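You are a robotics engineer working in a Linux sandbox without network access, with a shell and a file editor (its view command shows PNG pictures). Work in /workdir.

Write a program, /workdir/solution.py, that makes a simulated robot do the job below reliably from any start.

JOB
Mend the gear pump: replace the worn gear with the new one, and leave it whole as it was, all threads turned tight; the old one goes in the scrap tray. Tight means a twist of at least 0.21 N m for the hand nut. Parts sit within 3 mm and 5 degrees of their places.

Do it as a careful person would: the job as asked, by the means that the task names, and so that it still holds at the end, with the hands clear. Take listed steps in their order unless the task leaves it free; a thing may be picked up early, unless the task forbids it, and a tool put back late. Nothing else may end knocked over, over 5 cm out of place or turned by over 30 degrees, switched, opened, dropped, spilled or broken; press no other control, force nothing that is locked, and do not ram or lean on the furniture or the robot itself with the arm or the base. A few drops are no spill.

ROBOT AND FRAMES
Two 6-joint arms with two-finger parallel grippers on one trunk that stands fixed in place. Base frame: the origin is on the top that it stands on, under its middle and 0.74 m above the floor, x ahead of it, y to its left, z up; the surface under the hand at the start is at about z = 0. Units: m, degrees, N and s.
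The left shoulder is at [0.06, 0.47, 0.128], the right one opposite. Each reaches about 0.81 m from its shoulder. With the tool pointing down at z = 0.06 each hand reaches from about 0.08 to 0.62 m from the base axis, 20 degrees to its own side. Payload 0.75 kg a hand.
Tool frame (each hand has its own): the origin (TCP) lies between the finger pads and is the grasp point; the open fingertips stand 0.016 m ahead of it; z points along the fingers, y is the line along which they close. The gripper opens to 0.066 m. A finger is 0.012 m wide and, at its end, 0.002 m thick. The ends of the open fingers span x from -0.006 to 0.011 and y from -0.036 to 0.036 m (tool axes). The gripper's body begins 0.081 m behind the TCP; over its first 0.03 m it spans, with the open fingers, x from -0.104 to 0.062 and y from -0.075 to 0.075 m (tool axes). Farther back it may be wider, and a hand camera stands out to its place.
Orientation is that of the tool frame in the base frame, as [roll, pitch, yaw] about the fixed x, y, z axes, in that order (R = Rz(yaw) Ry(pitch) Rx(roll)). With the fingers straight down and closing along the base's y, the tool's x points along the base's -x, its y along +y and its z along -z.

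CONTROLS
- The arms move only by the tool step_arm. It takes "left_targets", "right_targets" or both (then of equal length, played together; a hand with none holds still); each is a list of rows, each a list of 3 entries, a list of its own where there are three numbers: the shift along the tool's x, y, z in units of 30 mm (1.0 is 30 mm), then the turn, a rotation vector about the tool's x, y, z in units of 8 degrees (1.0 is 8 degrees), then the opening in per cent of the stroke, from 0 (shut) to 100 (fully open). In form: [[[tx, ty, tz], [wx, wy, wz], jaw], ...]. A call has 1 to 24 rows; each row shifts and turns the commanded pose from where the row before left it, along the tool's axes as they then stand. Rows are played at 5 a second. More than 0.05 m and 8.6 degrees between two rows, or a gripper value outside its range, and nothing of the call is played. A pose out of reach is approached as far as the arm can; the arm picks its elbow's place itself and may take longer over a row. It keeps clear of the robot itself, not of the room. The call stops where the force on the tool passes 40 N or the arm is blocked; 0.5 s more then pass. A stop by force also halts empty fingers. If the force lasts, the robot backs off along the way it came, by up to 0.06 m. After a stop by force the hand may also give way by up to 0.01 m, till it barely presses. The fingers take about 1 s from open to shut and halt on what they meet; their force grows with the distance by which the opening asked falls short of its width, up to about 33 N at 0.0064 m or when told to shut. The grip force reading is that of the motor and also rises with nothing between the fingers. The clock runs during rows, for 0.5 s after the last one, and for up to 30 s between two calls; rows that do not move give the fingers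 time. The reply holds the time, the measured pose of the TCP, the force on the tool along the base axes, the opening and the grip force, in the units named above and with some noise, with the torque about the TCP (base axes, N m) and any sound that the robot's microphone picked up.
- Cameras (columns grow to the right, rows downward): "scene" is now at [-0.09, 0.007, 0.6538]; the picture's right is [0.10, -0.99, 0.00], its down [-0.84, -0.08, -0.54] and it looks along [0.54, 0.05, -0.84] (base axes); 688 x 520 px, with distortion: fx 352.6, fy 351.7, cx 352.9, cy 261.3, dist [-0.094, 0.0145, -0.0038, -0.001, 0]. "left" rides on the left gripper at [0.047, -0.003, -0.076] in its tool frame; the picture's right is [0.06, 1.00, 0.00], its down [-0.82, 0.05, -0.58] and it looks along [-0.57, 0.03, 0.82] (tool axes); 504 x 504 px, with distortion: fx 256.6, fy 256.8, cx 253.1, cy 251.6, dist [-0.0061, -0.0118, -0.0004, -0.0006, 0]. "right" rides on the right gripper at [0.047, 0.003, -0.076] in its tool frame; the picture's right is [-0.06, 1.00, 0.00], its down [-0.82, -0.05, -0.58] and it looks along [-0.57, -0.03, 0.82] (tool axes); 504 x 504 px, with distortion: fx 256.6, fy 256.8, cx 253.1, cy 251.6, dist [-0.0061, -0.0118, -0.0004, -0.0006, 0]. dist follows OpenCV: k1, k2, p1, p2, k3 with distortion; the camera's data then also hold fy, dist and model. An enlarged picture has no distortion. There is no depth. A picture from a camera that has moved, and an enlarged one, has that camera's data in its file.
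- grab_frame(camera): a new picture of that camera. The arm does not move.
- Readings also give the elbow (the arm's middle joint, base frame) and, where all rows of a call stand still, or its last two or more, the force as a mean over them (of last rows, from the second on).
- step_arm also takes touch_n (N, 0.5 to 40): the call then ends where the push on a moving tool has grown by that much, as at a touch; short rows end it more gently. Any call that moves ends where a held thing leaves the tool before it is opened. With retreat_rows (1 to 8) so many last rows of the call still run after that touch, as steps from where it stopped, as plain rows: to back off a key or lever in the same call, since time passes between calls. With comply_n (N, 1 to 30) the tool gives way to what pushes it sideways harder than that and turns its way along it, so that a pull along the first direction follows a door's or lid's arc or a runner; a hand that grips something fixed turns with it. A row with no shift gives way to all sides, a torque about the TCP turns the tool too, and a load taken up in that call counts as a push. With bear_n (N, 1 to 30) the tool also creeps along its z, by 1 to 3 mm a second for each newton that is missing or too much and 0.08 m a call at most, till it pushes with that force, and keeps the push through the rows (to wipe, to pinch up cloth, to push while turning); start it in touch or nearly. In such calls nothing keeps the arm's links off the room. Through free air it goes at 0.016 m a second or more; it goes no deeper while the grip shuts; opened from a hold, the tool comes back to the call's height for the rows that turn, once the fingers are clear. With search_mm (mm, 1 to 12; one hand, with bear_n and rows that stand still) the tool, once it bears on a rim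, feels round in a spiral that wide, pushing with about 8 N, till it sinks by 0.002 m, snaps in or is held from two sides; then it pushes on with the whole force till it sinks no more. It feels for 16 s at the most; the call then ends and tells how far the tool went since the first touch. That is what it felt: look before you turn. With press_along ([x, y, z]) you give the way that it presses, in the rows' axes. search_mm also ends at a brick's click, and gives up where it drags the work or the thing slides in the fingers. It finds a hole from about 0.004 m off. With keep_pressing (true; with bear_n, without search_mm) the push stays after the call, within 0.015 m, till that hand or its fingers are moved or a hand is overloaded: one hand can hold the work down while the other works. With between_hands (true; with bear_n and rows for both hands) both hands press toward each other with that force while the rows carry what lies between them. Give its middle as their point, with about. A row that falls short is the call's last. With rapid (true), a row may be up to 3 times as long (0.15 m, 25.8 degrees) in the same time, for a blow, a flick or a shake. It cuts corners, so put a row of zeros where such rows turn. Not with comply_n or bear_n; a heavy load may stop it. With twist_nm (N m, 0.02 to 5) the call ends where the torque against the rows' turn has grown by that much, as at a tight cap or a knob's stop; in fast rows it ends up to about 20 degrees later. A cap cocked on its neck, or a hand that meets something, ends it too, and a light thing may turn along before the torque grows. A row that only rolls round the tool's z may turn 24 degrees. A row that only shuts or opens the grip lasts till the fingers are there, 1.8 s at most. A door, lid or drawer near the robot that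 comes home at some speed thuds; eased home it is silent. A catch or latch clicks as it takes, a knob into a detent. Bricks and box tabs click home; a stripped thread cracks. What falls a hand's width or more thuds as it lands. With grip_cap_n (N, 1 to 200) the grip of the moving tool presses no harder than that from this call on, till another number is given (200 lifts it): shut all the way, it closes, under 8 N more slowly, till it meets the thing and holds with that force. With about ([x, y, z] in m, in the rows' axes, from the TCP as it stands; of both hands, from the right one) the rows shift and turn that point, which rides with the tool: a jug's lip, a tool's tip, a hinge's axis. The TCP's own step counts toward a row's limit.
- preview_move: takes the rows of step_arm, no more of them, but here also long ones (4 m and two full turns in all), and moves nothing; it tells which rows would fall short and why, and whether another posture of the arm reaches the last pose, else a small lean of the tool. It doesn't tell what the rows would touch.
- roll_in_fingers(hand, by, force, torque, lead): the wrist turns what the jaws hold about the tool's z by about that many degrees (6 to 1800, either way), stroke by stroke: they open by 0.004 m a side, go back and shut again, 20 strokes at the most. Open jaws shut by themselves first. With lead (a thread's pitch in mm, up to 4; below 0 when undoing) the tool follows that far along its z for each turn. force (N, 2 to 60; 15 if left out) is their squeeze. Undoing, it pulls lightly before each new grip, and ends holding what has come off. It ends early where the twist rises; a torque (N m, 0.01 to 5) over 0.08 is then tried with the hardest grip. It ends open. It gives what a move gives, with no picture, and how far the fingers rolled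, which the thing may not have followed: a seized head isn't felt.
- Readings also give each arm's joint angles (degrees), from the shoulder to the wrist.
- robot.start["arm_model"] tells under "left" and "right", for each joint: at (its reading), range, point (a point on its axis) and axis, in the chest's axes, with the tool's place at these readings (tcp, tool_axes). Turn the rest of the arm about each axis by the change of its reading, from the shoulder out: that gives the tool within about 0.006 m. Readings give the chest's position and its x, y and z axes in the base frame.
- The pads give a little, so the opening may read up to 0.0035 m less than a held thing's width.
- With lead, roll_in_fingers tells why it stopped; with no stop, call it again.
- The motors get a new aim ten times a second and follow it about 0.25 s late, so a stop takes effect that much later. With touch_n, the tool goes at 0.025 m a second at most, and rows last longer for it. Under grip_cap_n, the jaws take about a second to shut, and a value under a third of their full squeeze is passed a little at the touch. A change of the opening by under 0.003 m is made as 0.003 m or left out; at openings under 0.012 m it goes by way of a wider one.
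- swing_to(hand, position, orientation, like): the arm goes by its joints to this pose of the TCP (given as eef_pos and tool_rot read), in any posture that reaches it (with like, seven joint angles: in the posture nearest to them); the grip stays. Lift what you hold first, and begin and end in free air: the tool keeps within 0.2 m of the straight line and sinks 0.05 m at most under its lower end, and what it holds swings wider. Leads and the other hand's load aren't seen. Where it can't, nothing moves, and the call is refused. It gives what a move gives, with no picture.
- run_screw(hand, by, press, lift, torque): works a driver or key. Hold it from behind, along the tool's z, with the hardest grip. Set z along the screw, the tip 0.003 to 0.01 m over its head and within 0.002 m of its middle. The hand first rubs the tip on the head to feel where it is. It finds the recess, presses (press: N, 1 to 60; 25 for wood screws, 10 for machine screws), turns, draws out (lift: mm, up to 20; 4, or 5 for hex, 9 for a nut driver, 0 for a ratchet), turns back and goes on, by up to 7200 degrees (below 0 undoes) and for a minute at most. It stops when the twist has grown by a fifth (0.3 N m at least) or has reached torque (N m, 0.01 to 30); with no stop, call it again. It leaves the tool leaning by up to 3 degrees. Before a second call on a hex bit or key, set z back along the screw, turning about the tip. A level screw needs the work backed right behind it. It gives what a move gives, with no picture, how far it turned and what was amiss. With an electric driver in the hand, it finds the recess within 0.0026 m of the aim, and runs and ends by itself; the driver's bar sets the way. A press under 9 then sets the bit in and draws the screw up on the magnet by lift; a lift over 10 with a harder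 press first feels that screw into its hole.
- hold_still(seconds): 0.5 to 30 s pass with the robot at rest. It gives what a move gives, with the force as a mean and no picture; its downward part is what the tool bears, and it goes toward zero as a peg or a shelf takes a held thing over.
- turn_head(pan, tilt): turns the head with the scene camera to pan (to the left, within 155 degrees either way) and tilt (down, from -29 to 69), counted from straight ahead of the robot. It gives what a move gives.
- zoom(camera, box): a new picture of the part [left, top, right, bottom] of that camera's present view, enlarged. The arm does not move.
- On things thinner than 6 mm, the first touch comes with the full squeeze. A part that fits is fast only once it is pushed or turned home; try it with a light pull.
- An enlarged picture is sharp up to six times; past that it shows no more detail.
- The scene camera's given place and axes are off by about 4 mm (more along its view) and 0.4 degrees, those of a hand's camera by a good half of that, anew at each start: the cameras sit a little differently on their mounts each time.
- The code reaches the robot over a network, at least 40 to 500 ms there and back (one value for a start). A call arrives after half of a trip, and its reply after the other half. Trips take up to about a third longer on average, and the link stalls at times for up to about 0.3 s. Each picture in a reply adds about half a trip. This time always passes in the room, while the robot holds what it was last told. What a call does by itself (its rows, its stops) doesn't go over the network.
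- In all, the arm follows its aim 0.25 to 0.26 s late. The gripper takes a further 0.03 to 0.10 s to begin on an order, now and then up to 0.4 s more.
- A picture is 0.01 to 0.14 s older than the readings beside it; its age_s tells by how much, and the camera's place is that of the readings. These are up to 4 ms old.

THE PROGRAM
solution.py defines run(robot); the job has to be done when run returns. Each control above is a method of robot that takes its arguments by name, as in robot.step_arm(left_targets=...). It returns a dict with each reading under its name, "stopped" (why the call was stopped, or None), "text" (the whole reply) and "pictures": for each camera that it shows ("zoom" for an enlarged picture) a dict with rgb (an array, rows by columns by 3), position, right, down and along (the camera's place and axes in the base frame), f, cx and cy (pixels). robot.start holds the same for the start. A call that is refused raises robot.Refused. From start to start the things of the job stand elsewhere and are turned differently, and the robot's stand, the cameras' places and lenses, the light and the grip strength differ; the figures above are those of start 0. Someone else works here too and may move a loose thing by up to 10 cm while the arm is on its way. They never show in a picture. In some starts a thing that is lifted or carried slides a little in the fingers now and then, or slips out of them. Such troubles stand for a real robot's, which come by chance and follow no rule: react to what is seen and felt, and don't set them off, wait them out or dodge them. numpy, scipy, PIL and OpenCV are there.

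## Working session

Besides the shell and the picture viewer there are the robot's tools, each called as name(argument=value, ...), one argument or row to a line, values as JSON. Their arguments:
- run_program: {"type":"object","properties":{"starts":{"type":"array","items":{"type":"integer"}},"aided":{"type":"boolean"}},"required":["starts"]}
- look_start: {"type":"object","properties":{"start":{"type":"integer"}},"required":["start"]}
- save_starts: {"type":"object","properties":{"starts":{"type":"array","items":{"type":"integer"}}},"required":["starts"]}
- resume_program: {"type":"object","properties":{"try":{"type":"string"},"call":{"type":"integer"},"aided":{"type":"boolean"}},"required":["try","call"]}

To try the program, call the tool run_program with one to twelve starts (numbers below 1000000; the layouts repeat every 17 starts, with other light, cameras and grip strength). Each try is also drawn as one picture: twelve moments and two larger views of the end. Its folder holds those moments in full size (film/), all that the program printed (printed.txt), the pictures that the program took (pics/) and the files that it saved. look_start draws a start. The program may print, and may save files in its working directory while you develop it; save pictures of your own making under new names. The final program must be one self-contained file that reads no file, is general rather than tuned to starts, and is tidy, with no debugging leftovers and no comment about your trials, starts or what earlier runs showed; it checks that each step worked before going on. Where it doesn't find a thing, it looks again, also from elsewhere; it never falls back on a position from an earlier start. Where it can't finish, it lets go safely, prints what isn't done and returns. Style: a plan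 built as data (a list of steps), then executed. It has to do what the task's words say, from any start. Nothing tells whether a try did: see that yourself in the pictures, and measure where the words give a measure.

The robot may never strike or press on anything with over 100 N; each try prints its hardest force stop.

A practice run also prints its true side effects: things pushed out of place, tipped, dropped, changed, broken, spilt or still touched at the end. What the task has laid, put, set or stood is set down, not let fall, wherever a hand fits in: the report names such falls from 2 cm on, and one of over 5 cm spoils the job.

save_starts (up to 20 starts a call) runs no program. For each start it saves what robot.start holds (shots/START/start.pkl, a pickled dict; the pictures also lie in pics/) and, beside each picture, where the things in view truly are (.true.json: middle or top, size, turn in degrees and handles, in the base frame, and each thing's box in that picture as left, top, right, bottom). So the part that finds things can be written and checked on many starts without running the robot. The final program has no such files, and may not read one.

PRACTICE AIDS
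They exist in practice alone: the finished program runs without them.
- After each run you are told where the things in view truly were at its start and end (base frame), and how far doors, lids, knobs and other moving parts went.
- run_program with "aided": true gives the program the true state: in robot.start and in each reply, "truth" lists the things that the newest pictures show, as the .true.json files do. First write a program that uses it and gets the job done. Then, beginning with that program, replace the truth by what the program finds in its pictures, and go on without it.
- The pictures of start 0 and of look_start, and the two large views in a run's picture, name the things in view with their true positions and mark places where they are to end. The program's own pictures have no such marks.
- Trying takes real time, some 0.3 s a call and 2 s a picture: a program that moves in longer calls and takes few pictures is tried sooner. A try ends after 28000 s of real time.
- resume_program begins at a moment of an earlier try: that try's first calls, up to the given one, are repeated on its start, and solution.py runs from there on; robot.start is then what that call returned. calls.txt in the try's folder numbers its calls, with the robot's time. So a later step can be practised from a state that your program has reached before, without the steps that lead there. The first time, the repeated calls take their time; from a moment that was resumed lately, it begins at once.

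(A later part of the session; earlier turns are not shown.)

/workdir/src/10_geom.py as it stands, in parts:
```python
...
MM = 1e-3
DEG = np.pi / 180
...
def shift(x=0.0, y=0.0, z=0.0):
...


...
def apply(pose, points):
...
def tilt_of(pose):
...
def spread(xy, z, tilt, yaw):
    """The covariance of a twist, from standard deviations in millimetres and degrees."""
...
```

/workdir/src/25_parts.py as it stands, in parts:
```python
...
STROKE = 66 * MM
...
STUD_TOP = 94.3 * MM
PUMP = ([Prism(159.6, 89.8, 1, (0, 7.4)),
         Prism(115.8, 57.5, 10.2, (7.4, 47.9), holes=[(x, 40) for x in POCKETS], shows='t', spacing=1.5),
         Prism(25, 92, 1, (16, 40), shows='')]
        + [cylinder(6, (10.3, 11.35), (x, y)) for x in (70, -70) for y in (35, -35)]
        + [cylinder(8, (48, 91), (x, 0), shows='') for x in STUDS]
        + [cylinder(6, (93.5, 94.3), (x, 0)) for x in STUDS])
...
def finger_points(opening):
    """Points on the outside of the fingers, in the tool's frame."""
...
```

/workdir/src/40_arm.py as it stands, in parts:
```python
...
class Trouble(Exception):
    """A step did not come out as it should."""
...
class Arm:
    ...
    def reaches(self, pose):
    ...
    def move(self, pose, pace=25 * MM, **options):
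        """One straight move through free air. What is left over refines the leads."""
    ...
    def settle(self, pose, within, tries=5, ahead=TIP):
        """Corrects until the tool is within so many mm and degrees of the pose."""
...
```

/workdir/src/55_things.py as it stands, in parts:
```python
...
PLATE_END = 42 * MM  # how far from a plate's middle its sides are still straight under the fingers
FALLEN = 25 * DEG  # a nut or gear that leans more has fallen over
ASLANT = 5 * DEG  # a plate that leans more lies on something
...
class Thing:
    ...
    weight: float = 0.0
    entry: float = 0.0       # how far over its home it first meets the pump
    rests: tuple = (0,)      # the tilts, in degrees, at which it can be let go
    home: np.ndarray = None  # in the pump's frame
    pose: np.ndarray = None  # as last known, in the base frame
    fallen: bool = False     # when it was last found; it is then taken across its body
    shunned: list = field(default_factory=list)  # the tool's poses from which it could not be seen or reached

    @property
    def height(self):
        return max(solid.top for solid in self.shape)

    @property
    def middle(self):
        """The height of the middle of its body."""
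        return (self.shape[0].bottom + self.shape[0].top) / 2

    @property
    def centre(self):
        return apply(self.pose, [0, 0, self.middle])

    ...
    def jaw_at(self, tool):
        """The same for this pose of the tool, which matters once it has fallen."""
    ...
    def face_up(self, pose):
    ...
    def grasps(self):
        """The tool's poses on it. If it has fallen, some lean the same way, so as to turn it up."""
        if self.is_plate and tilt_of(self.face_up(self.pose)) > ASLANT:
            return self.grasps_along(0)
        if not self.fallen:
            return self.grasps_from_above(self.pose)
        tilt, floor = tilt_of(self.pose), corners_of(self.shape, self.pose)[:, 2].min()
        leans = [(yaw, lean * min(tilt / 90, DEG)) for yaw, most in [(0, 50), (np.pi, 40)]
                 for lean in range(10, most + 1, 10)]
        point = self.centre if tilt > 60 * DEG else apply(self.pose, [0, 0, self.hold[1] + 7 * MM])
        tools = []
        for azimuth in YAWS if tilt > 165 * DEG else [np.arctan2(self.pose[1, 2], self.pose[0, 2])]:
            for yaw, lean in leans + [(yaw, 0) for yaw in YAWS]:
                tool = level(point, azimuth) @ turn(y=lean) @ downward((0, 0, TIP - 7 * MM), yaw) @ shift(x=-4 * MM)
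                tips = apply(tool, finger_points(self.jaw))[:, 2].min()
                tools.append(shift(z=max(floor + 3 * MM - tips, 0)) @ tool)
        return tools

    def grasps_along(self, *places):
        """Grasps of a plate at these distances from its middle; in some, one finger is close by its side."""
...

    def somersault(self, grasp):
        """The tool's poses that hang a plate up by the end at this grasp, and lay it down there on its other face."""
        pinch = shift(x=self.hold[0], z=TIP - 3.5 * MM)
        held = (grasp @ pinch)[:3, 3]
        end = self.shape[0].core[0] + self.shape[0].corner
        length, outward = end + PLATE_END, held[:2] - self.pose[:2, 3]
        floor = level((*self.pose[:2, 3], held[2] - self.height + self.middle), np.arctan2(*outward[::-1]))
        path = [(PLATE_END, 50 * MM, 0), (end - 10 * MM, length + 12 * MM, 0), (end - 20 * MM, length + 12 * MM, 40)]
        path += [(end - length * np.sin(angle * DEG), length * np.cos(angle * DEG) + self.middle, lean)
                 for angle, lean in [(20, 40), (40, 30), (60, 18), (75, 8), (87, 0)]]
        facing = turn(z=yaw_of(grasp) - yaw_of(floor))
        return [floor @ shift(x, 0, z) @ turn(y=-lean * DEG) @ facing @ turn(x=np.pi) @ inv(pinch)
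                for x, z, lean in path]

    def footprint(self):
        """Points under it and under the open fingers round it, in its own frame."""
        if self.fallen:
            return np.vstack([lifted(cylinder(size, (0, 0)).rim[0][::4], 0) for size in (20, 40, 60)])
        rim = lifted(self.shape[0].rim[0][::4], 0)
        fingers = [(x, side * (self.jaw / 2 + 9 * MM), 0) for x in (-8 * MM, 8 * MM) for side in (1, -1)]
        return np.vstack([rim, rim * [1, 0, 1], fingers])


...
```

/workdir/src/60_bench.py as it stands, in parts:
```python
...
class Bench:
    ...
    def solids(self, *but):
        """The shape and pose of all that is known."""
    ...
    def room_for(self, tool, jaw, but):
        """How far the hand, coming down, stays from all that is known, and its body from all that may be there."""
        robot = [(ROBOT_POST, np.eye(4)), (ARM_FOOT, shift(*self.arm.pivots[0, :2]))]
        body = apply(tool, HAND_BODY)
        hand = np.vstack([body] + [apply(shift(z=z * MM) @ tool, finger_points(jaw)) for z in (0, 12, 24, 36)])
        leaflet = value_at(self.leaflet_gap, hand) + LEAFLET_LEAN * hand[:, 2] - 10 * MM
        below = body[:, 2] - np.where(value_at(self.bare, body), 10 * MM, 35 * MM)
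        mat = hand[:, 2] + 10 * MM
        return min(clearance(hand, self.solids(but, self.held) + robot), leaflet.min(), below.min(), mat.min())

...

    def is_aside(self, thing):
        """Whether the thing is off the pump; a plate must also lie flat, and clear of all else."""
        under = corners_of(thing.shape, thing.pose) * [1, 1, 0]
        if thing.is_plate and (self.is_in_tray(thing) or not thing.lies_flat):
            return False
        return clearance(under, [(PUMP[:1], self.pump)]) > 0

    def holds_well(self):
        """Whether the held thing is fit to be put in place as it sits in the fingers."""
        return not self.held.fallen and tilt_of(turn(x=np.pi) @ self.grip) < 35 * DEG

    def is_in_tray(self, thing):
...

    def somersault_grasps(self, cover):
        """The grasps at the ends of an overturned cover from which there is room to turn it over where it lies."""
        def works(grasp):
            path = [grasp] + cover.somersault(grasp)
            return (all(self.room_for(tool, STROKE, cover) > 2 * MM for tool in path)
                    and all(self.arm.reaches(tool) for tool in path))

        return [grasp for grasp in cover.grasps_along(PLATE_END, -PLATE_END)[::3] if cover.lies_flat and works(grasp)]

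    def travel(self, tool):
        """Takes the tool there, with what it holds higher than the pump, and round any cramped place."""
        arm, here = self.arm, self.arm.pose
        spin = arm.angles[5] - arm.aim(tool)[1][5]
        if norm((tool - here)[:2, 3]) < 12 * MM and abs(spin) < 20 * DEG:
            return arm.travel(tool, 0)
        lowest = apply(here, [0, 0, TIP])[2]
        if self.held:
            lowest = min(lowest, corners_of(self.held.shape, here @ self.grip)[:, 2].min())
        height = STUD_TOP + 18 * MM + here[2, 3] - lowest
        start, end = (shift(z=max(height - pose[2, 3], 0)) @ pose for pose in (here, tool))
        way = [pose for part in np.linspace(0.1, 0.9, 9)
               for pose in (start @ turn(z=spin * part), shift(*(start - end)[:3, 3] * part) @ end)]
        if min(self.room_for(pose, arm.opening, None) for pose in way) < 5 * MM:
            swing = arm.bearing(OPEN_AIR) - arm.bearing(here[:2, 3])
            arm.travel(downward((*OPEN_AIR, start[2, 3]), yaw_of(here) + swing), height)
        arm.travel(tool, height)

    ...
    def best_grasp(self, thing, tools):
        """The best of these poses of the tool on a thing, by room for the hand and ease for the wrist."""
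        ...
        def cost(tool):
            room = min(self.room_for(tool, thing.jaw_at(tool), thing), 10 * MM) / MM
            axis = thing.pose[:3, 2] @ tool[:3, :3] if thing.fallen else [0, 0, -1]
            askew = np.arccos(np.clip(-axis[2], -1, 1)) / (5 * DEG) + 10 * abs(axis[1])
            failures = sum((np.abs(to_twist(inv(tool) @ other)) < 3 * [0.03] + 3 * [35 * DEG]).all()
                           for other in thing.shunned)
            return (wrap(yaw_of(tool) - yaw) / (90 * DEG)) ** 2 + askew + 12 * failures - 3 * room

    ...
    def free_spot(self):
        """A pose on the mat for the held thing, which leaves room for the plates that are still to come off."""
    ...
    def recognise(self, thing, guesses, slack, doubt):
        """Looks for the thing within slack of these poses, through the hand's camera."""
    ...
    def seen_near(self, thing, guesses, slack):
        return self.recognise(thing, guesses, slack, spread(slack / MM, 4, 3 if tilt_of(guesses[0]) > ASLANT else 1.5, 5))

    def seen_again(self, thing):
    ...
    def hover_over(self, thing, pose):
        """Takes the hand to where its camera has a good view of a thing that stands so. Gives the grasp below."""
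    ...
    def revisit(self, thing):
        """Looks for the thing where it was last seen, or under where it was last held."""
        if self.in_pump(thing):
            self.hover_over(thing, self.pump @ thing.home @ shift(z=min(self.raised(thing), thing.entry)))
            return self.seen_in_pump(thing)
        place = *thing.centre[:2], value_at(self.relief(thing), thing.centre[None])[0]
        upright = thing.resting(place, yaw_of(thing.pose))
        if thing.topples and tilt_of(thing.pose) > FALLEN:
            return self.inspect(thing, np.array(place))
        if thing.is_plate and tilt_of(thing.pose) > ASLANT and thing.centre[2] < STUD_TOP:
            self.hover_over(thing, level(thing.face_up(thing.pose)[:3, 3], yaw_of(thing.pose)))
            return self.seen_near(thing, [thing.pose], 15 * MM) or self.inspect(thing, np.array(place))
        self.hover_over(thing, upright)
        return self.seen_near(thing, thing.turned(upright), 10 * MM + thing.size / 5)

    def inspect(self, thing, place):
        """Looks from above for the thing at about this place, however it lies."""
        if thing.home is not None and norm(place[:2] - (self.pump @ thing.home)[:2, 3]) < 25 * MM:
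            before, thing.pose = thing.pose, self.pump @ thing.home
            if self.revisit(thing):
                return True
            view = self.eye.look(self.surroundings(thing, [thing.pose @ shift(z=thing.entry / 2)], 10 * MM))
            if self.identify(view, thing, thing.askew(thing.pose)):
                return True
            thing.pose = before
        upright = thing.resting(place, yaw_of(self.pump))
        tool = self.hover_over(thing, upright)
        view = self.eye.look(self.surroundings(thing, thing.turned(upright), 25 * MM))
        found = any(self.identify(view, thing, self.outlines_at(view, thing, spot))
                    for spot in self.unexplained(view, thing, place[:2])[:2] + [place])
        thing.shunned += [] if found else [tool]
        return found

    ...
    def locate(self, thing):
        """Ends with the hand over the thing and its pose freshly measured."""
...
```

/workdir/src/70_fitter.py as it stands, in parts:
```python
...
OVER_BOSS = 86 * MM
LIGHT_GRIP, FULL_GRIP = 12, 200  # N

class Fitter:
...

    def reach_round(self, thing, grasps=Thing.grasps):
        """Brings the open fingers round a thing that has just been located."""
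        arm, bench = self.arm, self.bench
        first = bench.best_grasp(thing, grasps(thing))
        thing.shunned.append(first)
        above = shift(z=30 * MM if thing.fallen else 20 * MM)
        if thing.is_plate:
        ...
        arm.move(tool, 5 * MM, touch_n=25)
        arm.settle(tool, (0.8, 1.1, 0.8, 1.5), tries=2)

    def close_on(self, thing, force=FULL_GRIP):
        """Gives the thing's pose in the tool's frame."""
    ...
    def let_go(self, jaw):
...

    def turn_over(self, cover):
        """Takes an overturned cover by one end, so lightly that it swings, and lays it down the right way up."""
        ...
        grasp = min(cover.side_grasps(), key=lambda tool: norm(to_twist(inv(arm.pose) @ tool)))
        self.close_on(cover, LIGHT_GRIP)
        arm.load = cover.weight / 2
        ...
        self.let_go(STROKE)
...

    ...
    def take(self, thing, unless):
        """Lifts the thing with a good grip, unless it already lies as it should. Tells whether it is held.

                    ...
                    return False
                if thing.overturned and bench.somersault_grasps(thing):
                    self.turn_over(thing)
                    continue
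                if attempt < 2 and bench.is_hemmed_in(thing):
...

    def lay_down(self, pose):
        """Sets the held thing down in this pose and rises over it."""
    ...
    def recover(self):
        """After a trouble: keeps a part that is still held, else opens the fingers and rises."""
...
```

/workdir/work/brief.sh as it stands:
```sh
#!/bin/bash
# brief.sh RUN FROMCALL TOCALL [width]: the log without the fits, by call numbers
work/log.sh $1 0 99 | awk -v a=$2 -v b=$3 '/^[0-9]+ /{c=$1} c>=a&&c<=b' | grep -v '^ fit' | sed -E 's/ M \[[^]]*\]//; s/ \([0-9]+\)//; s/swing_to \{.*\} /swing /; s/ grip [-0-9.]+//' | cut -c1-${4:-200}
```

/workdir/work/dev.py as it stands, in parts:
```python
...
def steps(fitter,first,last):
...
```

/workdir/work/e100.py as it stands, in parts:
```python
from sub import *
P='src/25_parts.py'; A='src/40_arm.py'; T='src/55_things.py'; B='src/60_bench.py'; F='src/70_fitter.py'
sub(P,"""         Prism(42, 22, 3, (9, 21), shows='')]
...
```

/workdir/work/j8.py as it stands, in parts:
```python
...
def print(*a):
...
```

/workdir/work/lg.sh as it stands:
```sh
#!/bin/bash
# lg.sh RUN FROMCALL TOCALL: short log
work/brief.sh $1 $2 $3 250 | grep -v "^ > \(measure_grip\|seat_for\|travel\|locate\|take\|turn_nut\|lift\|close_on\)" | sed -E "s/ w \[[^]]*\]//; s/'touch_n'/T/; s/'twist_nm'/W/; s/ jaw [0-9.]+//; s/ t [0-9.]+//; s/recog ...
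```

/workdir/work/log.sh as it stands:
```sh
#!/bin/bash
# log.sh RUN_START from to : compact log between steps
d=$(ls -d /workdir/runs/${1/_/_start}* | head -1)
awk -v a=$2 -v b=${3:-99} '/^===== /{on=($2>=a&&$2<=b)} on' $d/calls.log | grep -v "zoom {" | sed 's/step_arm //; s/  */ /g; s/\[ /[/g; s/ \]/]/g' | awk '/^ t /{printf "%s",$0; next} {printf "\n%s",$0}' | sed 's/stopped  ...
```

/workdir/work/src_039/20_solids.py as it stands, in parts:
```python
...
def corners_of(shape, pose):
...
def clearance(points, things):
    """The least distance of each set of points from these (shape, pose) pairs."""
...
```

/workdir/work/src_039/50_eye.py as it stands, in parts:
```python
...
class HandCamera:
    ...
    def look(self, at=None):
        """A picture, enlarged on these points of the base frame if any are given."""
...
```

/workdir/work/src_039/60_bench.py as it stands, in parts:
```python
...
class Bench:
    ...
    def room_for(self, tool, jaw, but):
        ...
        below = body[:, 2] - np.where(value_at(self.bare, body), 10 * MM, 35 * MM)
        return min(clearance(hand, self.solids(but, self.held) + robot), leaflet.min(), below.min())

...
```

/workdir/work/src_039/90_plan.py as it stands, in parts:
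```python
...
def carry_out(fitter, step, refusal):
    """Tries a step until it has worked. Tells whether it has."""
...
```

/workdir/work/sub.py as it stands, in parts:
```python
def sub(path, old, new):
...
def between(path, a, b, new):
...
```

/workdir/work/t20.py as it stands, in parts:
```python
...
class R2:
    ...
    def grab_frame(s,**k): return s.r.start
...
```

```bash
cd /workdir && cat > work/e101.py <<'EOF'
from sub import *
T='src/55_things.py'; B='src/60_bench.py'; F='src/70_fitter.py'
between(T,'''    @property
    def lies_flat''','''    @property
    def proof''','''    @property
    def aslant(self):
        return self.is_plate and tilt_of(self.face_up(self.pose)) > ASLANT

''')
sub(T,"        if self.is_plate and tilt_of(self.face_up(self.pose)) > ASLANT:\n            return self.grasps_along(0)","        if self.aslant:\n            return self.grasps_along(0)")
sub(B,"""        mat = hand[:, 2] + 10 * MM
        return min(clearance(hand, self.solids(but, self.held) + robot), leaflet.min(), below.min(), mat.min())""",
"""        return min(clearance(hand, self.solids(but, self.held) + robot), leaflet.min(), below.min())""")
sub(B,"""            room = min(self.room_for(tool, thing.jaw_at(tool), thing), 10 * MM) / MM
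""","""            into_mat = max(-apply(tool, finger_points(STROKE))[:, 2].min(), 0) * thing.aslant
            room = min(self.room_for(tool, thing.jaw_at(tool), thing), 10 * MM - into_mat) / MM
""")
sub(T,"return self.is_plate and tilt_of(self.face_up(self.pose)) > ASLANT\n","return self.is_plate and tilt_of(self.face_up(self.pose)) > ASLANT\n")
between(B,'    def is_aside(self, thing):','    def holds_well','''    def is_aside(self, thing):
        """Whether the thing is off the pump; a plate must also lie flat, and not in the tray."""
        under = corners_of(thing.shape, thing.pose) * [1, 1, 0]
        awkward = thing.is_plate and (thing.aslant or self.is_in_tray(thing))
        return clearance(under, [(PUMP[:1], self.pump)]) > 0 and not awkward

''')
sub(B,"""        return [grasp for grasp in cover.grasps_along(PLATE_END, -PLATE_END)[::3] if cover.lies_flat and works(grasp)]
""","""        return [] if cover.aslant else list(filter(works, cover.grasps_along(PLATE_END, -PLATE_END)[::3]))
""")
sub(B,"""        return self.recognise(thing, guesses, slack, spread(slack / MM, 4, 3 if tilt_of(guesses[0]) > ASLANT else 1.5, 5))
""","""        return self.recognise(thing, guesses, slack, spread(slack / MM, 4, 3 if thing.fallen or thing.aslant else 1.5, 5))
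""")
sub(B,"""        return self.recognise(thing, guesses, slack, spread(slack / MM, 4, 3 if thing.fallen or thing.aslant else 1.5, 5))
""","""        tilt = 3 if thing.fallen or thing.aslant else 1.5
        return self.recognise(thing, guesses, slack, spread(slack / MM, 4, tilt, 5))
""")
sub(B,"        if thing.is_plate and tilt_of(thing.pose) > ASLANT and thing.centre[2] < STUD_TOP:","        if (thing.aslant or thing.overturned) and thing.centre[2] < STUD_TOP:")
sub(B,"        tool = self.hover_over(thing, upright)\n        view","        tool = self.hover_over(thing, shift(z=40 * MM * thing.is_plate) @ upright)\n        view")
sub(F,"""    def reach_round(self, thing, grasps=Thing.grasps):
        \"\"\"Brings the open fingers round a thing that has just been located.\"\"\"
        arm, bench = self.arm, self.bench
        first = bench.best_grasp(thing, grasps(thing))
""","""    def reach_round(self, thing, grasps=Thing.grasps, choice=None):
        \"\"\"Brings the open fingers round a thing that has just been located. Gives the grasp.\"\"\"
        arm, bench = self.arm, self.bench
        first = bench.best_grasp(thing, choice or grasps(thing))
""")
sub(F,"""        arm.settle(tool, (0.8, 1.1, 0.8, 1.5), tries=2)
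""","""        arm.settle(tool, (0.8, 1.1, 0.8, 1.5), tries=2)
        return tool
""")
between(F,"    def turn_over(self, cover):","        self.close_on(cover, LIGHT",'''    def turn_over(self, cover, choice):
        """Takes an overturned cover by one end, so lightly that it swings, and lays it down the right way up."""
        arm = self.arm
        grasp = self.reach_round(cover, Thing.side_grasps, choice)
        if not cover.overturned:
            raise Trouble('it is not clear which way up the cover lies')
''')
sub(F,"""                if thing.overturned and bench.somersault_grasps(thing):
                    self.turn_over(thing)
""","""                if thing.overturned and (choice := bench.somersault_grasps(thing)):
                    self.turn_over(thing, choice)
""")
EOF
work/py work/e101.py; grep -n "thing.aslant\|\.aslant" src/*.py; cat > work/j13.py <<'EOF'
def true_of(name):
    G.robot.grab_frame(camera='left'); L=[t for t in G.truth if name in t['name']]
    if not L: G.robot.grab_frame(camera='scene'); L=[t for t in G.truth if name in t['name']]
    return [(np.round(np.array(t['centre'])/MM).tolist(),t['yaw'],t.get('tilt')) for t in L]
def overturn(fitter):
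    """fault injection: leaves the cover on its boss"""
    a=fitter.arm; b=fitter.bench; c=b.things['cover']; b.locate(c)
    ok=[g for g in c.grasps_along(PLATE_END,-PLATE_END)[::3] if all(b.room_for(t,STROKE,c)>2*MM and a.reaches(t) for t in [g]+c.somersault(shift(z=.012)@g))]
    if not ok: print(' no room to overturn'); return False
    g=fitter.reach_round(c,Thing.side_grasps,ok); fitter.close_on(c,LIGHT_GRIP); a.load=2
    path=c.somersault(shift(z=.012)@g)
    for t in path[:6]: a.push(t,8*MM); b.eye.look()
    a.push(shift(z=5*MM)@path[6],8*MM)
    fitter.let_go(STROKE); a.move(shift(z=50*MM)@a.pose,15*MM); print(' overturned?',true_of('cover'),'c%d'%G.robot.n); return True
_turn=Fitter.turn_over
def turn_over(self,c,choice):
    push=self.arm.push
    def spy(p,pace=25*MM,**o):
        r=push(p,pace,**o)
        if pace==8*MM: self.bench.eye.look(); log('   SWING',[(t['centre'],t.get('tilt')) for t in G.truth if 'cover' in t['name']])
        return r
    self.arm.push=spy
    try: _turn(self,c,choice)
    finally: del self.arm.push
    print('  turned',true_of('cover'),'c%d'%G.robot.n)
Fitter.turn_over=turn_over
def job(fitter,first):
    if not steps(fitter,first,4): return
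    b=fitter.bench; c=b.things['cover']
    for k in range(2):
        try: overturn(fitter)
        except Trouble as e: print(' injection trouble',e); fitter.recover()
        if not carry_out(fitter,('retake',lambda f,t:(f.take(t,lambda t:False),f.lay_down(b.free_spot())),'cover'),G.robot.Refused): break
        print(' retaken',true_of('cover'))
EOF
./mk j13; python3 --version
```

```text
src/55_things.py:133:        if self.aslant:
src/60_bench.py:78:        awkward = thing.is_plate and (thing.aslant or self.is_in_tray(thing))
src/60_bench.py:123:        return [] if cover.aslant else list(filter(works, cover.grasps_along(PLATE_END, -PLATE_END)[::3]))
src/60_bench.py:152:            into_mat = max(-apply(tool, finger_points(STROKE))[:, 2].min(), 0) * thing.aslant
src/60_bench.py:383:        tilt = 3 if thing.fallen or thing.aslant else 1.5
src/60_bench.py:435:        if (thing.aslant or thing.overturned) and thing.centre[2] < STUD_TOP:
2126 solution.py
Python 3.13.15
```

run_program(
  starts=[114,118,110,111],
  aided=true,
)

```text
start 114: the program ran to its end; ended at 340 s after 202 calls; force stops 0; side effects: none; picture: runs/041_start114/film.png
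truly, at the start (base frame, m): new gear middle [0.122, 0.2, 0.025], turned -38.0 degrees; wear plate middle [0.21, 0.222, 0.052], turned -90.0 degrees; bearing plate middle [0.21, 0.222, 0.061], turned -90.0 degrees; pump cover middle [0.21, 0.222, 0.077], turned -90.0 degrees; hand nut middle [0.21, 0.268, 0.084], turned -90.0 degrees; hand nut middle [0.21, 0.176, 0.084], turned -90.0 degrees; scrap tray top [0.202, 0.021, 0.004], turned -104.0 degrees; leaflet middle [0.489, -0.358, 0.133], turned -90.0 degrees; stirrer gland middle [0.212, -0.719, 0.077], turned -90.0 degrees; leaflet middle [0.511, 0.115, 0.133], turned -76.0 degrees; vacuum sensor middle [0.34, -0.172, 0.026], turned -90.0 degrees; vent plug middle [0.265, -0.168, 0.024], turned -90.0 degrees; hose nozzle middle [0.19, -0.172, 0.024], turned -90.0 degrees; paddle stirrer middle [0.425, -0.815, 0.09], turned -90.0 degrees
truly, at the end (base frame, m): new gear middle [0.122, 0.2, 0.025], turned -38.0 degrees; wear plate middle [0.21, 0.222, 0.052], turned -90.0 degrees; bearing plate middle [0.21, 0.222, 0.061], turned -90.0 degrees; pump cover middle [0.08, 0.267, 0.011], turned -121.0 degrees; hand nut middle [0.235, 0.111, 0.009], turned -136.0 degrees; hand nut middle [0.169, 0.119, 0.009], turned -136.0 degrees; scrap tray top [0.202, 0.021, 0.004], turned -104.0 degrees; scrap tray middle [0.202, 0.021, 0.018], turned -104.0 degrees; leaflet middle [0.489, -0.358, 0.133], turned -90.0 degrees; stirrer gland middle [0.212, -0.719, 0.077], turned -90.0 degrees; centring ring middle [0.176, -0.102, 0.007], turned -90.0 degrees; centring ring middle [0.248, -0.102, 0.007], turned -90.0 degrees; vacuum sensor middle [0.34, -0.172, 0.026], turned -90.0 degrees; vent plug middle [0.265, -0.168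, 0.024], turned -90.0 degrees; centring ring middle [0.32, -0.102, 0.007], turned -90.0 degrees; hose nozzle middle [0.19, -0.172, 0.024], turned -90.0 degrees
 no room to overturn
 retaken [([321.0, 147.0, 11.0], -90.0, 0)]
 overturned? [([321.0, 147.0, 16.0], 90.0, 165)] c153
  turned [([322.0, 154.0, 11.0], -91.0, 0)] c183
 retaken [([80.0, 267.0, 11.0], -121.0, 0)]
ckpts 1@12 2@49 3@88 4@110 real 427

start 118: the program ran to its end; ended at 710 s after 383 calls; force stops 0; side effects: none; picture: runs/041_start118/film.png
truly, at the start (base frame, m): new gear middle [0.113, 0.351, 0.025], turned -113.0 degrees; wear plate middle [0.26, 0.272, 0.052], turned -90.0 degrees; bearing plate middle [0.26, 0.272, 0.061], turned -90.0 degrees; pump cover middle [0.26, 0.272, 0.077], turned -90.0 degrees; hand nut middle [0.26, 0.318, 0.084], turned -90.0 degrees; hand nut middle [0.26, 0.226, 0.084], turned -90.0 degrees; scrap tray top [0.303, 0.109, 0.004], turned 173.0 degrees; stirrer gland middle [0.262, -0.669, 0.077], turned -90.0 degrees; stem thermometer middle [0.2, -0.669, 0.049], turned -90.0 degrees; leaflet middle [0.539, -0.308, 0.133], turned -90.0 degrees; leaflet middle [0.552, 0.323, 0.133], turned -71.0 degrees; scrap tray middle [0.303, 0.109, 0.018], turned 173.0 degrees
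truly, at the end (base frame, m): new gear middle [0.113, 0.351, 0.025], turned -113.0 degrees; wear plate middle [0.26, 0.272, 0.052], turned -90.0 degrees; bearing plate middle [0.26, 0.272, 0.061], turned -90.0 degrees; pump cover middle [0.139, 0.062, 0.011], turned -30.0 degrees; hand nut middle [0.36, 0.208, 0.009], turned -167.0 degrees; hand nut middle [0.251, 0.377, 0.009], turned -154.0 degrees; centring ring middle [0.226, -0.052, 0.007], turned -90.0 degrees; scrap tray middle [0.303, 0.109, 0.018], turned 173.0 degrees; centring ring middle [0.298, -0.052, 0.007], turned -90.0 degrees; hose nozzle middle [0.24, -0.122, 0.024], turned -90.0 degrees; vent plug middle [0.315, -0.118, 0.024], turned -90.0 degrees; centring ring middle [0.37, -0.052, 0.007], turned -90.0 degrees; vacuum sensor middle [0.39, -0.122, 0.026], turned -90.0 degrees; stirrer gland middle [0.262, -0.669, 0.077], turned -90.0 degrees; stem thermometer middle [0.2, -0.669, 0.049], turned -90.0 degrees; leaflet middle [0.539, -0.308, 0.133], turned -90.0 degrees
 overturned? [([140.0, 252.0, 11.0], 91.0, 180)] c139
  turned [([137.0, 249.0, 11.0], -88.0, 0)] c165
retake: stopped in row 5 (left hand): the held thing left the tool; the commanded pose is now the measured one
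 retaken [([146.0, 104.0, 11.0], -60.0, 0)]
 injection trouble stopped in row 5 (left hand): the held thing left the tool; the commanded pose is now the measured one
retake: stopped in row 6 (left hand): the held thing left the tool; the commanded pose is now the measured one
retake: stopped in row 9 (left hand): the held thing left the tool; the commanded pose is now the measured one
retake: stopped in row 7 (left hand): the held thing left the tool; the commanded pose is now the measured one
retake: stopped in row 7 (left hand): the held thing left the tool; the commanded pose is now the measured one
retake: stopped in row 7 (left hand): the held thing left the tool; the commanded pose is now the measured one
  turned [([48.0, 207.0, 11.0], -55.0, 0)] c362
 retaken [([139.0, 62.0, 11.0], -30.0, 0)]
ckpts 1@12 2@54 3@92 4@116 real 808

start 110: the program ran to its end; ended at 395 s after 260 calls; force stops 0; side effects: none; picture: runs/041_start110/film.png
truly, at the start (base frame, m): new gear middle [0.369, 0.367, 0.025], turned -126.0 degrees; wear plate middle [0.26, 0.272, 0.052], turned -90.0 degrees; bearing plate middle [0.26, 0.272, 0.061], turned -90.0 degrees; pump cover middle [0.26, 0.272, 0.077], turned -90.0 degrees; hand nut middle [0.26, 0.318, 0.084], turned -90.0 degrees; hand nut middle [0.26, 0.226, 0.084], turned -90.0 degrees; scrap tray top [0.174, 0.094, 0.004], turned -63.0 degrees; stirrer gland middle [0.262, -0.669, 0.077], turned -90.0 degrees; stem thermometer middle [0.2, -0.669, 0.049], turned -90.0 degrees; leaflet middle [0.539, -0.308, 0.133], turned -90.0 degrees; leaflet middle [0.574, 0.209, 0.133], turned -99.0 degrees; paddle stirrer middle [0.475, -0.765, 0.09], turned -90.0 degrees
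truly, at the end (base frame, m): new gear middle [0.369, 0.367, 0.025], turned -126.0 degrees; wear plate middle [0.26, 0.272, 0.052], turned -90.0 degrees; bearing plate middle [0.26, 0.272, 0.061], turned -90.0 degrees; pump cover middle [0.141, 0.278, 0.011], turned -90.0 degrees; hand nut middle [0.102, 0.186, 0.009], turned -168.0 degrees; hand nut middle [0.264, 0.165, 0.009], turned -154.0 degrees; scrap tray top [0.174, 0.094, 0.004], turned -63.0 degrees; scrap tray middle [0.174, 0.094, 0.018], turned -63.0 degrees; stirrer gland middle [0.262, -0.669, 0.077], turned -90.0 degrees; stem thermometer middle [0.2, -0.669, 0.049], turned -90.0 degrees; centring ring middle [0.226, -0.052, 0.007], turned -90.0 degrees; centring ring middle [0.298, -0.052, 0.007], turned -90.0 degrees; leaflet middle [0.539, -0.308, 0.133], turned -90.0 degrees; centring ring middle [0.37, -0.052, 0.007], turned -90.0 degrees; hose nozzle middle [0.24, -0.122, 0.024], turned -90.0 degrees; leaflet middle [0.574, 0.209, 0.133], turned -99.0 degrees
 overturned? [([139.0, 273.0, 18.0], 90.0, 161)] c134
  turned [([138.0, 262.0, 11.0], -90.0, 0)] c161
 retaken [([379.0, 206.0, 11.0], -90.0, 0)]
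 overturned? [([376.0, 201.0, 11.0], 90.0, 180)] c203
  turned [([375.0, 197.0, 11.0], -89.0, 0)] c230
retake: stopped in row 6 (left hand): the held thing left the tool; the commanded pose is now the measured one
 retaken [([141.0, 278.0, 11.0], -90.0, 0)]
ckpts 1@12 2@51 3@88 4@109 real 479

start 111: the program ran to its end; ended at 584 s after 282 calls; force stops 0; side effects: none; picture: runs/041_start111/film.png
truly, at the start (base frame, m): new gear middle [0.303, 0.414, 0.025], turned 166.0 degrees; wear plate middle [0.26, 0.272, 0.052], turned -90.0 degrees; bearing plate middle [0.26, 0.272, 0.061], turned -90.0 degrees; pump cover middle [0.26, 0.272, 0.077], turned -90.0 degrees; hand nut middle [0.26, 0.318, 0.084], turned -90.0 degrees; hand nut middle [0.26, 0.226, 0.084], turned -90.0 degrees; scrap tray top [0.214, 0.071, 0.004], turned -124.0 degrees; stirrer gland middle [0.262, -0.669, 0.077], turned -90.0 degrees; stem thermometer middle [0.2, -0.669, 0.049], turned -90.0 degrees; leaflet middle [0.524, 0.283, 0.133], turned -89.0 degrees; leaflet middle [0.539, -0.308, 0.133], turned -90.0 degrees
truly, at the end (base frame, m): new gear middle [0.303, 0.414, 0.025], turned 166.0 degrees; wear plate middle [0.26, 0.272, 0.052], turned -90.0 degrees; bearing plate middle [0.26, 0.272, 0.061], turned -90.0 degrees; pump cover middle [0.143, 0.276, 0.011], turned -90.0 degrees; hand nut middle [0.174, 0.179, 0.009], turned -168.0 degrees; hand nut middle [0.079, 0.35, 0.009], turned -40.0 degrees; worn gear middle [0.26, 0.257, 0.04], turned -72.0 degrees; scrap tray top [0.214, 0.071, 0.004], turned -124.0 degrees; scrap tray middle [0.214, 0.071, 0.018], turned -124.0 degrees; stirrer gland middle [0.262, -0.669, 0.077], turned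 -90.0 degrees; stem thermometer middle [0.2, -0.669, 0.049], turned -90.0 degrees; centring ring middle [0.226, -0.052, 0.007], turned -90.0 degrees; centring ring middle [0.298, -0.052, 0.007], turned -90.0 degrees; leaflet middle [0.539, -0.308, 0.133], turned -90.0 degrees; leaflet middle [0.524, 0.283, 0.133], turned -89.0 degrees; centring ring middle [0.37, -0.052, 0.007], turned -90.0 degrees
 overturned? [([141.0, 269.0, 18.0], 90.0, 161)] c131
retake: stopped in row 1 (left hand): the held thing left the tool; the commanded pose is now the measured one
 retaken [([93.0, 183.0, 11.0], -60.0, 0)]
 overturned? [([94.0, 171.0, 11.0], 120.0, 180)] c195
retake: stopped in row 6 (left hand): the held thing left the tool; the commanded pose is now the measured one
  turned [([351.0, 164.0, 11.0], 90.0, 0)] c260
 retaken [([143.0, 276.0, 11.0], -90.0, 0)]
ckpts 1@12 2@49 3@86 4@108 real 647
```

```bash
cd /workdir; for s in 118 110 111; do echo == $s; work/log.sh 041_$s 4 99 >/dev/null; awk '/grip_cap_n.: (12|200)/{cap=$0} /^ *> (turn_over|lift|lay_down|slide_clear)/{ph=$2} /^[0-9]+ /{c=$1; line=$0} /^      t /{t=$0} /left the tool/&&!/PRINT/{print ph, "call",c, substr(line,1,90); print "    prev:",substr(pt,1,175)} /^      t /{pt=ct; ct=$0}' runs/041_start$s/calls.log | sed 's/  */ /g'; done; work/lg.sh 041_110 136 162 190
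```

```text
== 118
lift call 175 175 step_arm rows 5 d [ -6.14 3.2 -29. ] w [-0.82 -1.76 -0.12] jaw 0.0
 prev: t 332.1 (406) F [-1.4 -0.9 -0.6] M [ 0.2 -0.15 -0.06] open 53.8 grip 32.1 q5 -21.2 tip [-23.8 118.57 2.35] yaw 1.4 tilt [0.11 0.03]
lay_down call 215 215 step_arm rows 5 d [-24.43 0.82 11.6 ] w [ -0.43 -12.09 -0.27] jaw 0.0
 prev: t 392.2 (476) F [-1. 5.9 -4.8] M [0.32 0.16 0.03] open 54.0 grip 12.2 q5 9.6 tip [-172.53 104.66 79.14] yaw 30.1 tilt [24.77 14.29]
turn_over call 234 234 step_arm rows 6 d [-15.79 4.08 15.47] w [ 1.28 42.15 0.18] jaw 0.0
 prev: t 424.2 (509) F [ 0.3 0.1 -15.4] M [-0.36 -0.08 0. ] open 54.0 grip 9.9 q5 15.4 tip [-111.49 135.38 107.76] yaw 29.3 tilt [0.13 0.09]
turn_over call 251 251 step_arm rows 9 d [ 5.83 1.38 -62.96] w [-0.1 -0.08 -0.12] jaw 0.0
 prev: t 472.8 (568) F [ -1.6 -1.9 -16.1] M [-0.3 -0.07 0.01] open 54.0 grip 10.0 q5 26.6 tip [ -0.7 196.39 47.21] yaw 29.8 tilt [-0.89 0.3 ]
turn_over call 281 281 step_arm rows 7 d [24.49 -3.8 -4.95] w [ -0.58 -40.02 -1.89] jaw 0.0
 prev: t 535.5 (635) F [ -2.1 -1.9 -14.8] M [-0.35 -0.08 -0.03] open 54.0 grip 9.9 q5 45.5 tip [-20.1 200.76 108.72] yaw 46.7 tilt [-0.02 -0.07]
turn_over call 300 300 step_arm rows 7 d [-21.17 5.4 11.17] w [ 0.42 42.19 0.9 ] jaw 0.0
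 prev: t 570.0 (669) F [ 1.2 -1.2 -16.3] M [-0.38 -0.13 -0.11] open 54.0 grip 9.6 q5 41.1 tip [ -2.43 199.94 106.73] yaw 42.6 tilt [-0.11 -0.03]
turn_over call 329 329 step_arm rows 7 d [24.27 -5.29 -5.32] w [ -0.41 -39.96 -1.71] jaw 0.0
 prev: t 625.4 (722) F [ -0.2 -1.2 -15.6] M [-0.36 0.08 0.01] open 54.0 grip 10.0 q5 44.5 tip [-24.66 220.34 106.46] yaw 40.8 tilt [ 0.26 -0. ]
== 110
lay_down call 240 240 step_arm rows 19 d [ 74.32 -240.58 2.65] w [2.2 0.35 1.06] jaw 0.0
 prev: t 365.5 (443) F [ -0.4 0.9 -15.5] M [-0.29 -0.27 0.01] open 53.9 grip 33.0 q5 -51.1 tip [ -78.02 -115.59 18.71] yaw 0.7 tilt [0.12 0.15]
== 111
turn_over call 148 148 step_arm rows 5 d [-25.48 0.11 -4.83] w [ 0.4 -10.8 -0.01] jaw 0.0
 prev: t 331.1 (384) F [-0.8 -1.3 28.2] M [ 0.5 -0.1 0.03] open 51.5 grip 12.4 q5 -10.4 tip [ 6. 117.18 103.09] yaw -0.2 tilt [35.02 -2.11]
turn_over call 208 208 step_arm rows 6 d [-16.58 3.66 14.64] w [-2.17 41.82 0.08] jaw 0.0
 prev: t 437.3 (497) F [ -0.2 -2. -14.8] M [-0.35 0.06 -0.02] open 54.1 grip 9.9 q5 28.4 tip [-68.52 188.31 108.55] yaw 30.1 tilt [0.23 0.26]
137 {T: 25} rows 4 d [32.03 -1.85 32.2] F [4.2 -10.4 0.4] open 65.8 q5 -28.8 tip [32.2 120.75 30.1] yaw 0.3 tilt [-0.52 -0.34]
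 rec cover True sup 1.00 tilt 180 [-5.35 121.71 10.51]
 TRUE pump cover [1. 121. 18.] yaw 0.0 tilt 161 [-0.011, 0.047]
139 rows 1 d [0.04 -1.65 1.15] F [-3.3 7. -1.9] open 65.8 q5 -28.8 tip [34.67 122.08 28.19] yaw 0.3 tilt [0.19 0.03]
140 rows 1 d [-5.05 2.11 -3.3] F [-4.6 7.3 -2.1] open 65.8 q5 -28.1 tip [31.46 121.84 29.58] yaw 0.8 tilt [-0.21 -0.06]
141 {T: 25} rows 5 d [7.4 -2.18 20.74] F [0.6 -1.1 8.2] open 65.8 q5 -29.0 tip [32.99 121.46 14.45] yaw 0.3 tilt [-0. 0.14]
142 {'grip_cap_n': 12} rows 3 d [-3.53 1.44 -4.74] F [0.3 -1.2 -0.4] open 53.9 q5 -29.0 tip [32.89 121.95 13.95] yaw 0.3 tilt [-0. 0.13]
143 rows 6 d [-3.88 1.92 -38.4] F [1.5 -1.3 -14.5] open 53.9 q5 -28.4 tip [32.69 122.09 47.61] yaw 0.4 tilt [0.08 -0.06]
144 grab_frame {'camera': 'left'}
 SWING [([0.139, 0.275, 0.025], 152)]
145 rows 9 d [4.99 -0.02 -61.42] F [-0.4 -2.8 -16.1] open 53.9 q5 -29.7 tip [37.97 121.89 108.02] yaw 0.2 tilt [-0.18 0.06]
146 grab_frame {'camera': 'left'}
 SWING [([0.139, 0.315, 0.064], 100)]
147 rows 7 d [-17.86 -0.09 5.66] F [-2. 11.7 -7.7] open 53.9 q5 -15.2 tip [28.62 121.88 104.42] yaw 0.2 tilt [36.56 0.16]
148 grab_frame {'camera': 'left'}
 SWING [([0.139, 0.308, 0.059], 94)]
149 rows 3 d [-22.36 0.51 1.84] F [-3.7 10.8 6.7] open 53.9 q5 -14.5 tip [14.95 121.58 94.41] yaw 0.3 tilt [36.56 0.22]
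150 grab_frame {'camera': 'left'}
 SWING [([0.139, 0.298, 0.057], 89)]
151 rows 5 d [-25.8 0.43 -3.01] F [3.8 -11.1 4.3] open 53.9 q5 -14.4 tip [-15.11 121.01 77.07] yaw 0.5 tilt [28.23 -0.13]
152 grab_frame {'camera': 'left'}
 SWING [([0.139, 0.28, 0.057], 71)]
153 rows 5 d [-28.17 1.67 13.59] F [2.6 -15. -3.5] open 53.9 q5 -15.4 tip [-38.17 121.4 48.94] yaw 0.4 tilt [17.84 0.11]
154 grab_frame {'camera': 'left'}
 SWING [([0.138, 0.271, 0.043], 38)]
155 rows 4 d [-13.35 0.72 19.59] F [2.2 -15.5 -3.6] open 53.9 q5 -17.6 tip [-49.07 121.45 26.16] yaw 0.2 tilt [8.02 0.09]
156 grab_frame {'camera': 'left'}
 SWING [([0.138, 0.264, 0.03], 20)]
157 rows 4 d [-3.24 0.29 19.19] F [3.7 -13.5 -5.6] open 53.9 q5 -20.2 tip [-51.53 121.32 6.31] yaw 0.3 tilt [0.13 -0.18]
158 grab_frame {'camera': 'left'}
 SWING [([0.139, 0.262, 0.017], 7)]
 > let_go
159 {'grip_cap_n': 200} rows 3 d [-1.5 -0.85 3.58] F [-0.8 0.8 2.3] open 65.8 q5 -20.5 tip [-52.1 121.64 6.12] yaw 0.2 tilt [-0.06 -0.08]
160 rows 5 d [-3.21 1.53 -55.83] F [-0.3 0.8 -9.6] open 65.8 q5 -20.5 tip [-52.17 121.37 54.79] yaw 0.3 tilt [0.24 0.01]
161 grab_frame {'camera': 'left'}
PRINT turned [([138.0, 262.0, 11.0], -90.0, 0)] c161
162 rows 10 d [45.47 -2.48 0.66] F [-0.6 -1.3 6.8] open 65.8 q5 -23.9 tip [-11.75 120.76 66.12] yaw 0.3 tilt [-0.68 -0.34]
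 rec cover True sup 1.00 tilt 1 [-12.06 121.73 10.11]
 TRUE pump cover [-10. 122. 11.] yaw -180.0 tilt 0 [0.0, 0.021]
 > reach_round
```

```bash
cd /workdir && cat > work/e102.py <<'EOF'
from sub import *
T='src/55_things.py'; B='src/60_bench.py'; F='src/70_fitter.py'
sub(T,"FALLEN = 25","PINCH = 28 * MM  # how far from its middle the cover is taken to turn it over\nFALLEN = 25")
between(T,'    def somersault(self, grasp):','    def footprint','''    def pinches(self):
        """Grasps of a plate in which it can swing."""
        return self.grasps_along(PINCH, -PINCH)[::3]

    def somersault(self, pinch):
        """The tool's poses that rear an overturned plate up on its far end and lay it back, all where it lies."""
        body = self.shape[0]
        end, outward = body.core[0] + body.corner, (apply(pinch, [self.hold[0], 0, 0]) - self.centre)[:2] / PINCH
        for angle in np.array([25, 50, 70, 90, 110, 130, 155, 177]) * DEG:
            foot = end * min(angle / (35 * DEG) - 1, 1)
            along = foot + (end + PINCH) * np.cos(angle) - PINCH
            rise = (end + PINCH) * min(np.sin(angle), 0.97) + self.middle * abs(np.cos(angle))
            yield shift(*outward * along, rise - self.height + self.middle) @ pinch

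''')
between(B,'    def somersault_grasps(self, cover):','    def travel(self, tool)','''    def roomy_pinches(self, cover):
        """The grasps of an overturned cover from which there is room to turn it over where it lies."""
        def works(pinch):
            return all(self.room_for(tool, STROKE, cover) > 2 * MM and self.arm.reaches(tool)
                       for tool in [pinch, *cover.somersault(pinch)])

        return [] if cover.aslant else list(filter(works, cover.pinches()))

''')
sub(F,"bench.somersault_grasps(thing)","bench.roomy_pinches(thing)")
sub(F,"grasp = self.reach_round(cover, Thing.side_grasps, choice)","pinch = self.reach_round(cover, Thing.pinches, choice)")
sub(F,"cover.somersault(grasp)","cover.somersault(pinch)")
sub(F,"Takes an overturned cover by one end, so lightly","Takes an overturned cover off its middle, so lightly")
sub(F,"LIGHT_GRIP, FULL_GRIP = 12, 200","LIGHT_GRIP, FULL_GRIP = 14, 200")
J='work/j13.py'
sub(J,"c.grasps_along(PLATE_END,-PLATE_END)[::3]","c.pinches()")
sub(J,"[g]+c.somersault(shift(z=.012)@g)","[g,*c.somersault(shift(z=.012)@g)]")
sub(J,"Thing.side_grasps,ok","Thing.pinches,ok")
sub(J,"path=c.somersault(shift(z=.012)@g)","path=list(c.somersault(shift(z=.012)@g))")
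sub(J,"a.push(t,8*MM); b.eye.look()","a.push(t,8*MM)")
sub(J,"a.push(shift(z=5*MM)@path[6],8*MM)","a.push(path[6],8*MM)")
sub(J,"for k in range(2):","for k in range(3):")
EOF
work/py work/e102.py; ./mk j13
```

```text
2126 solution.py
```

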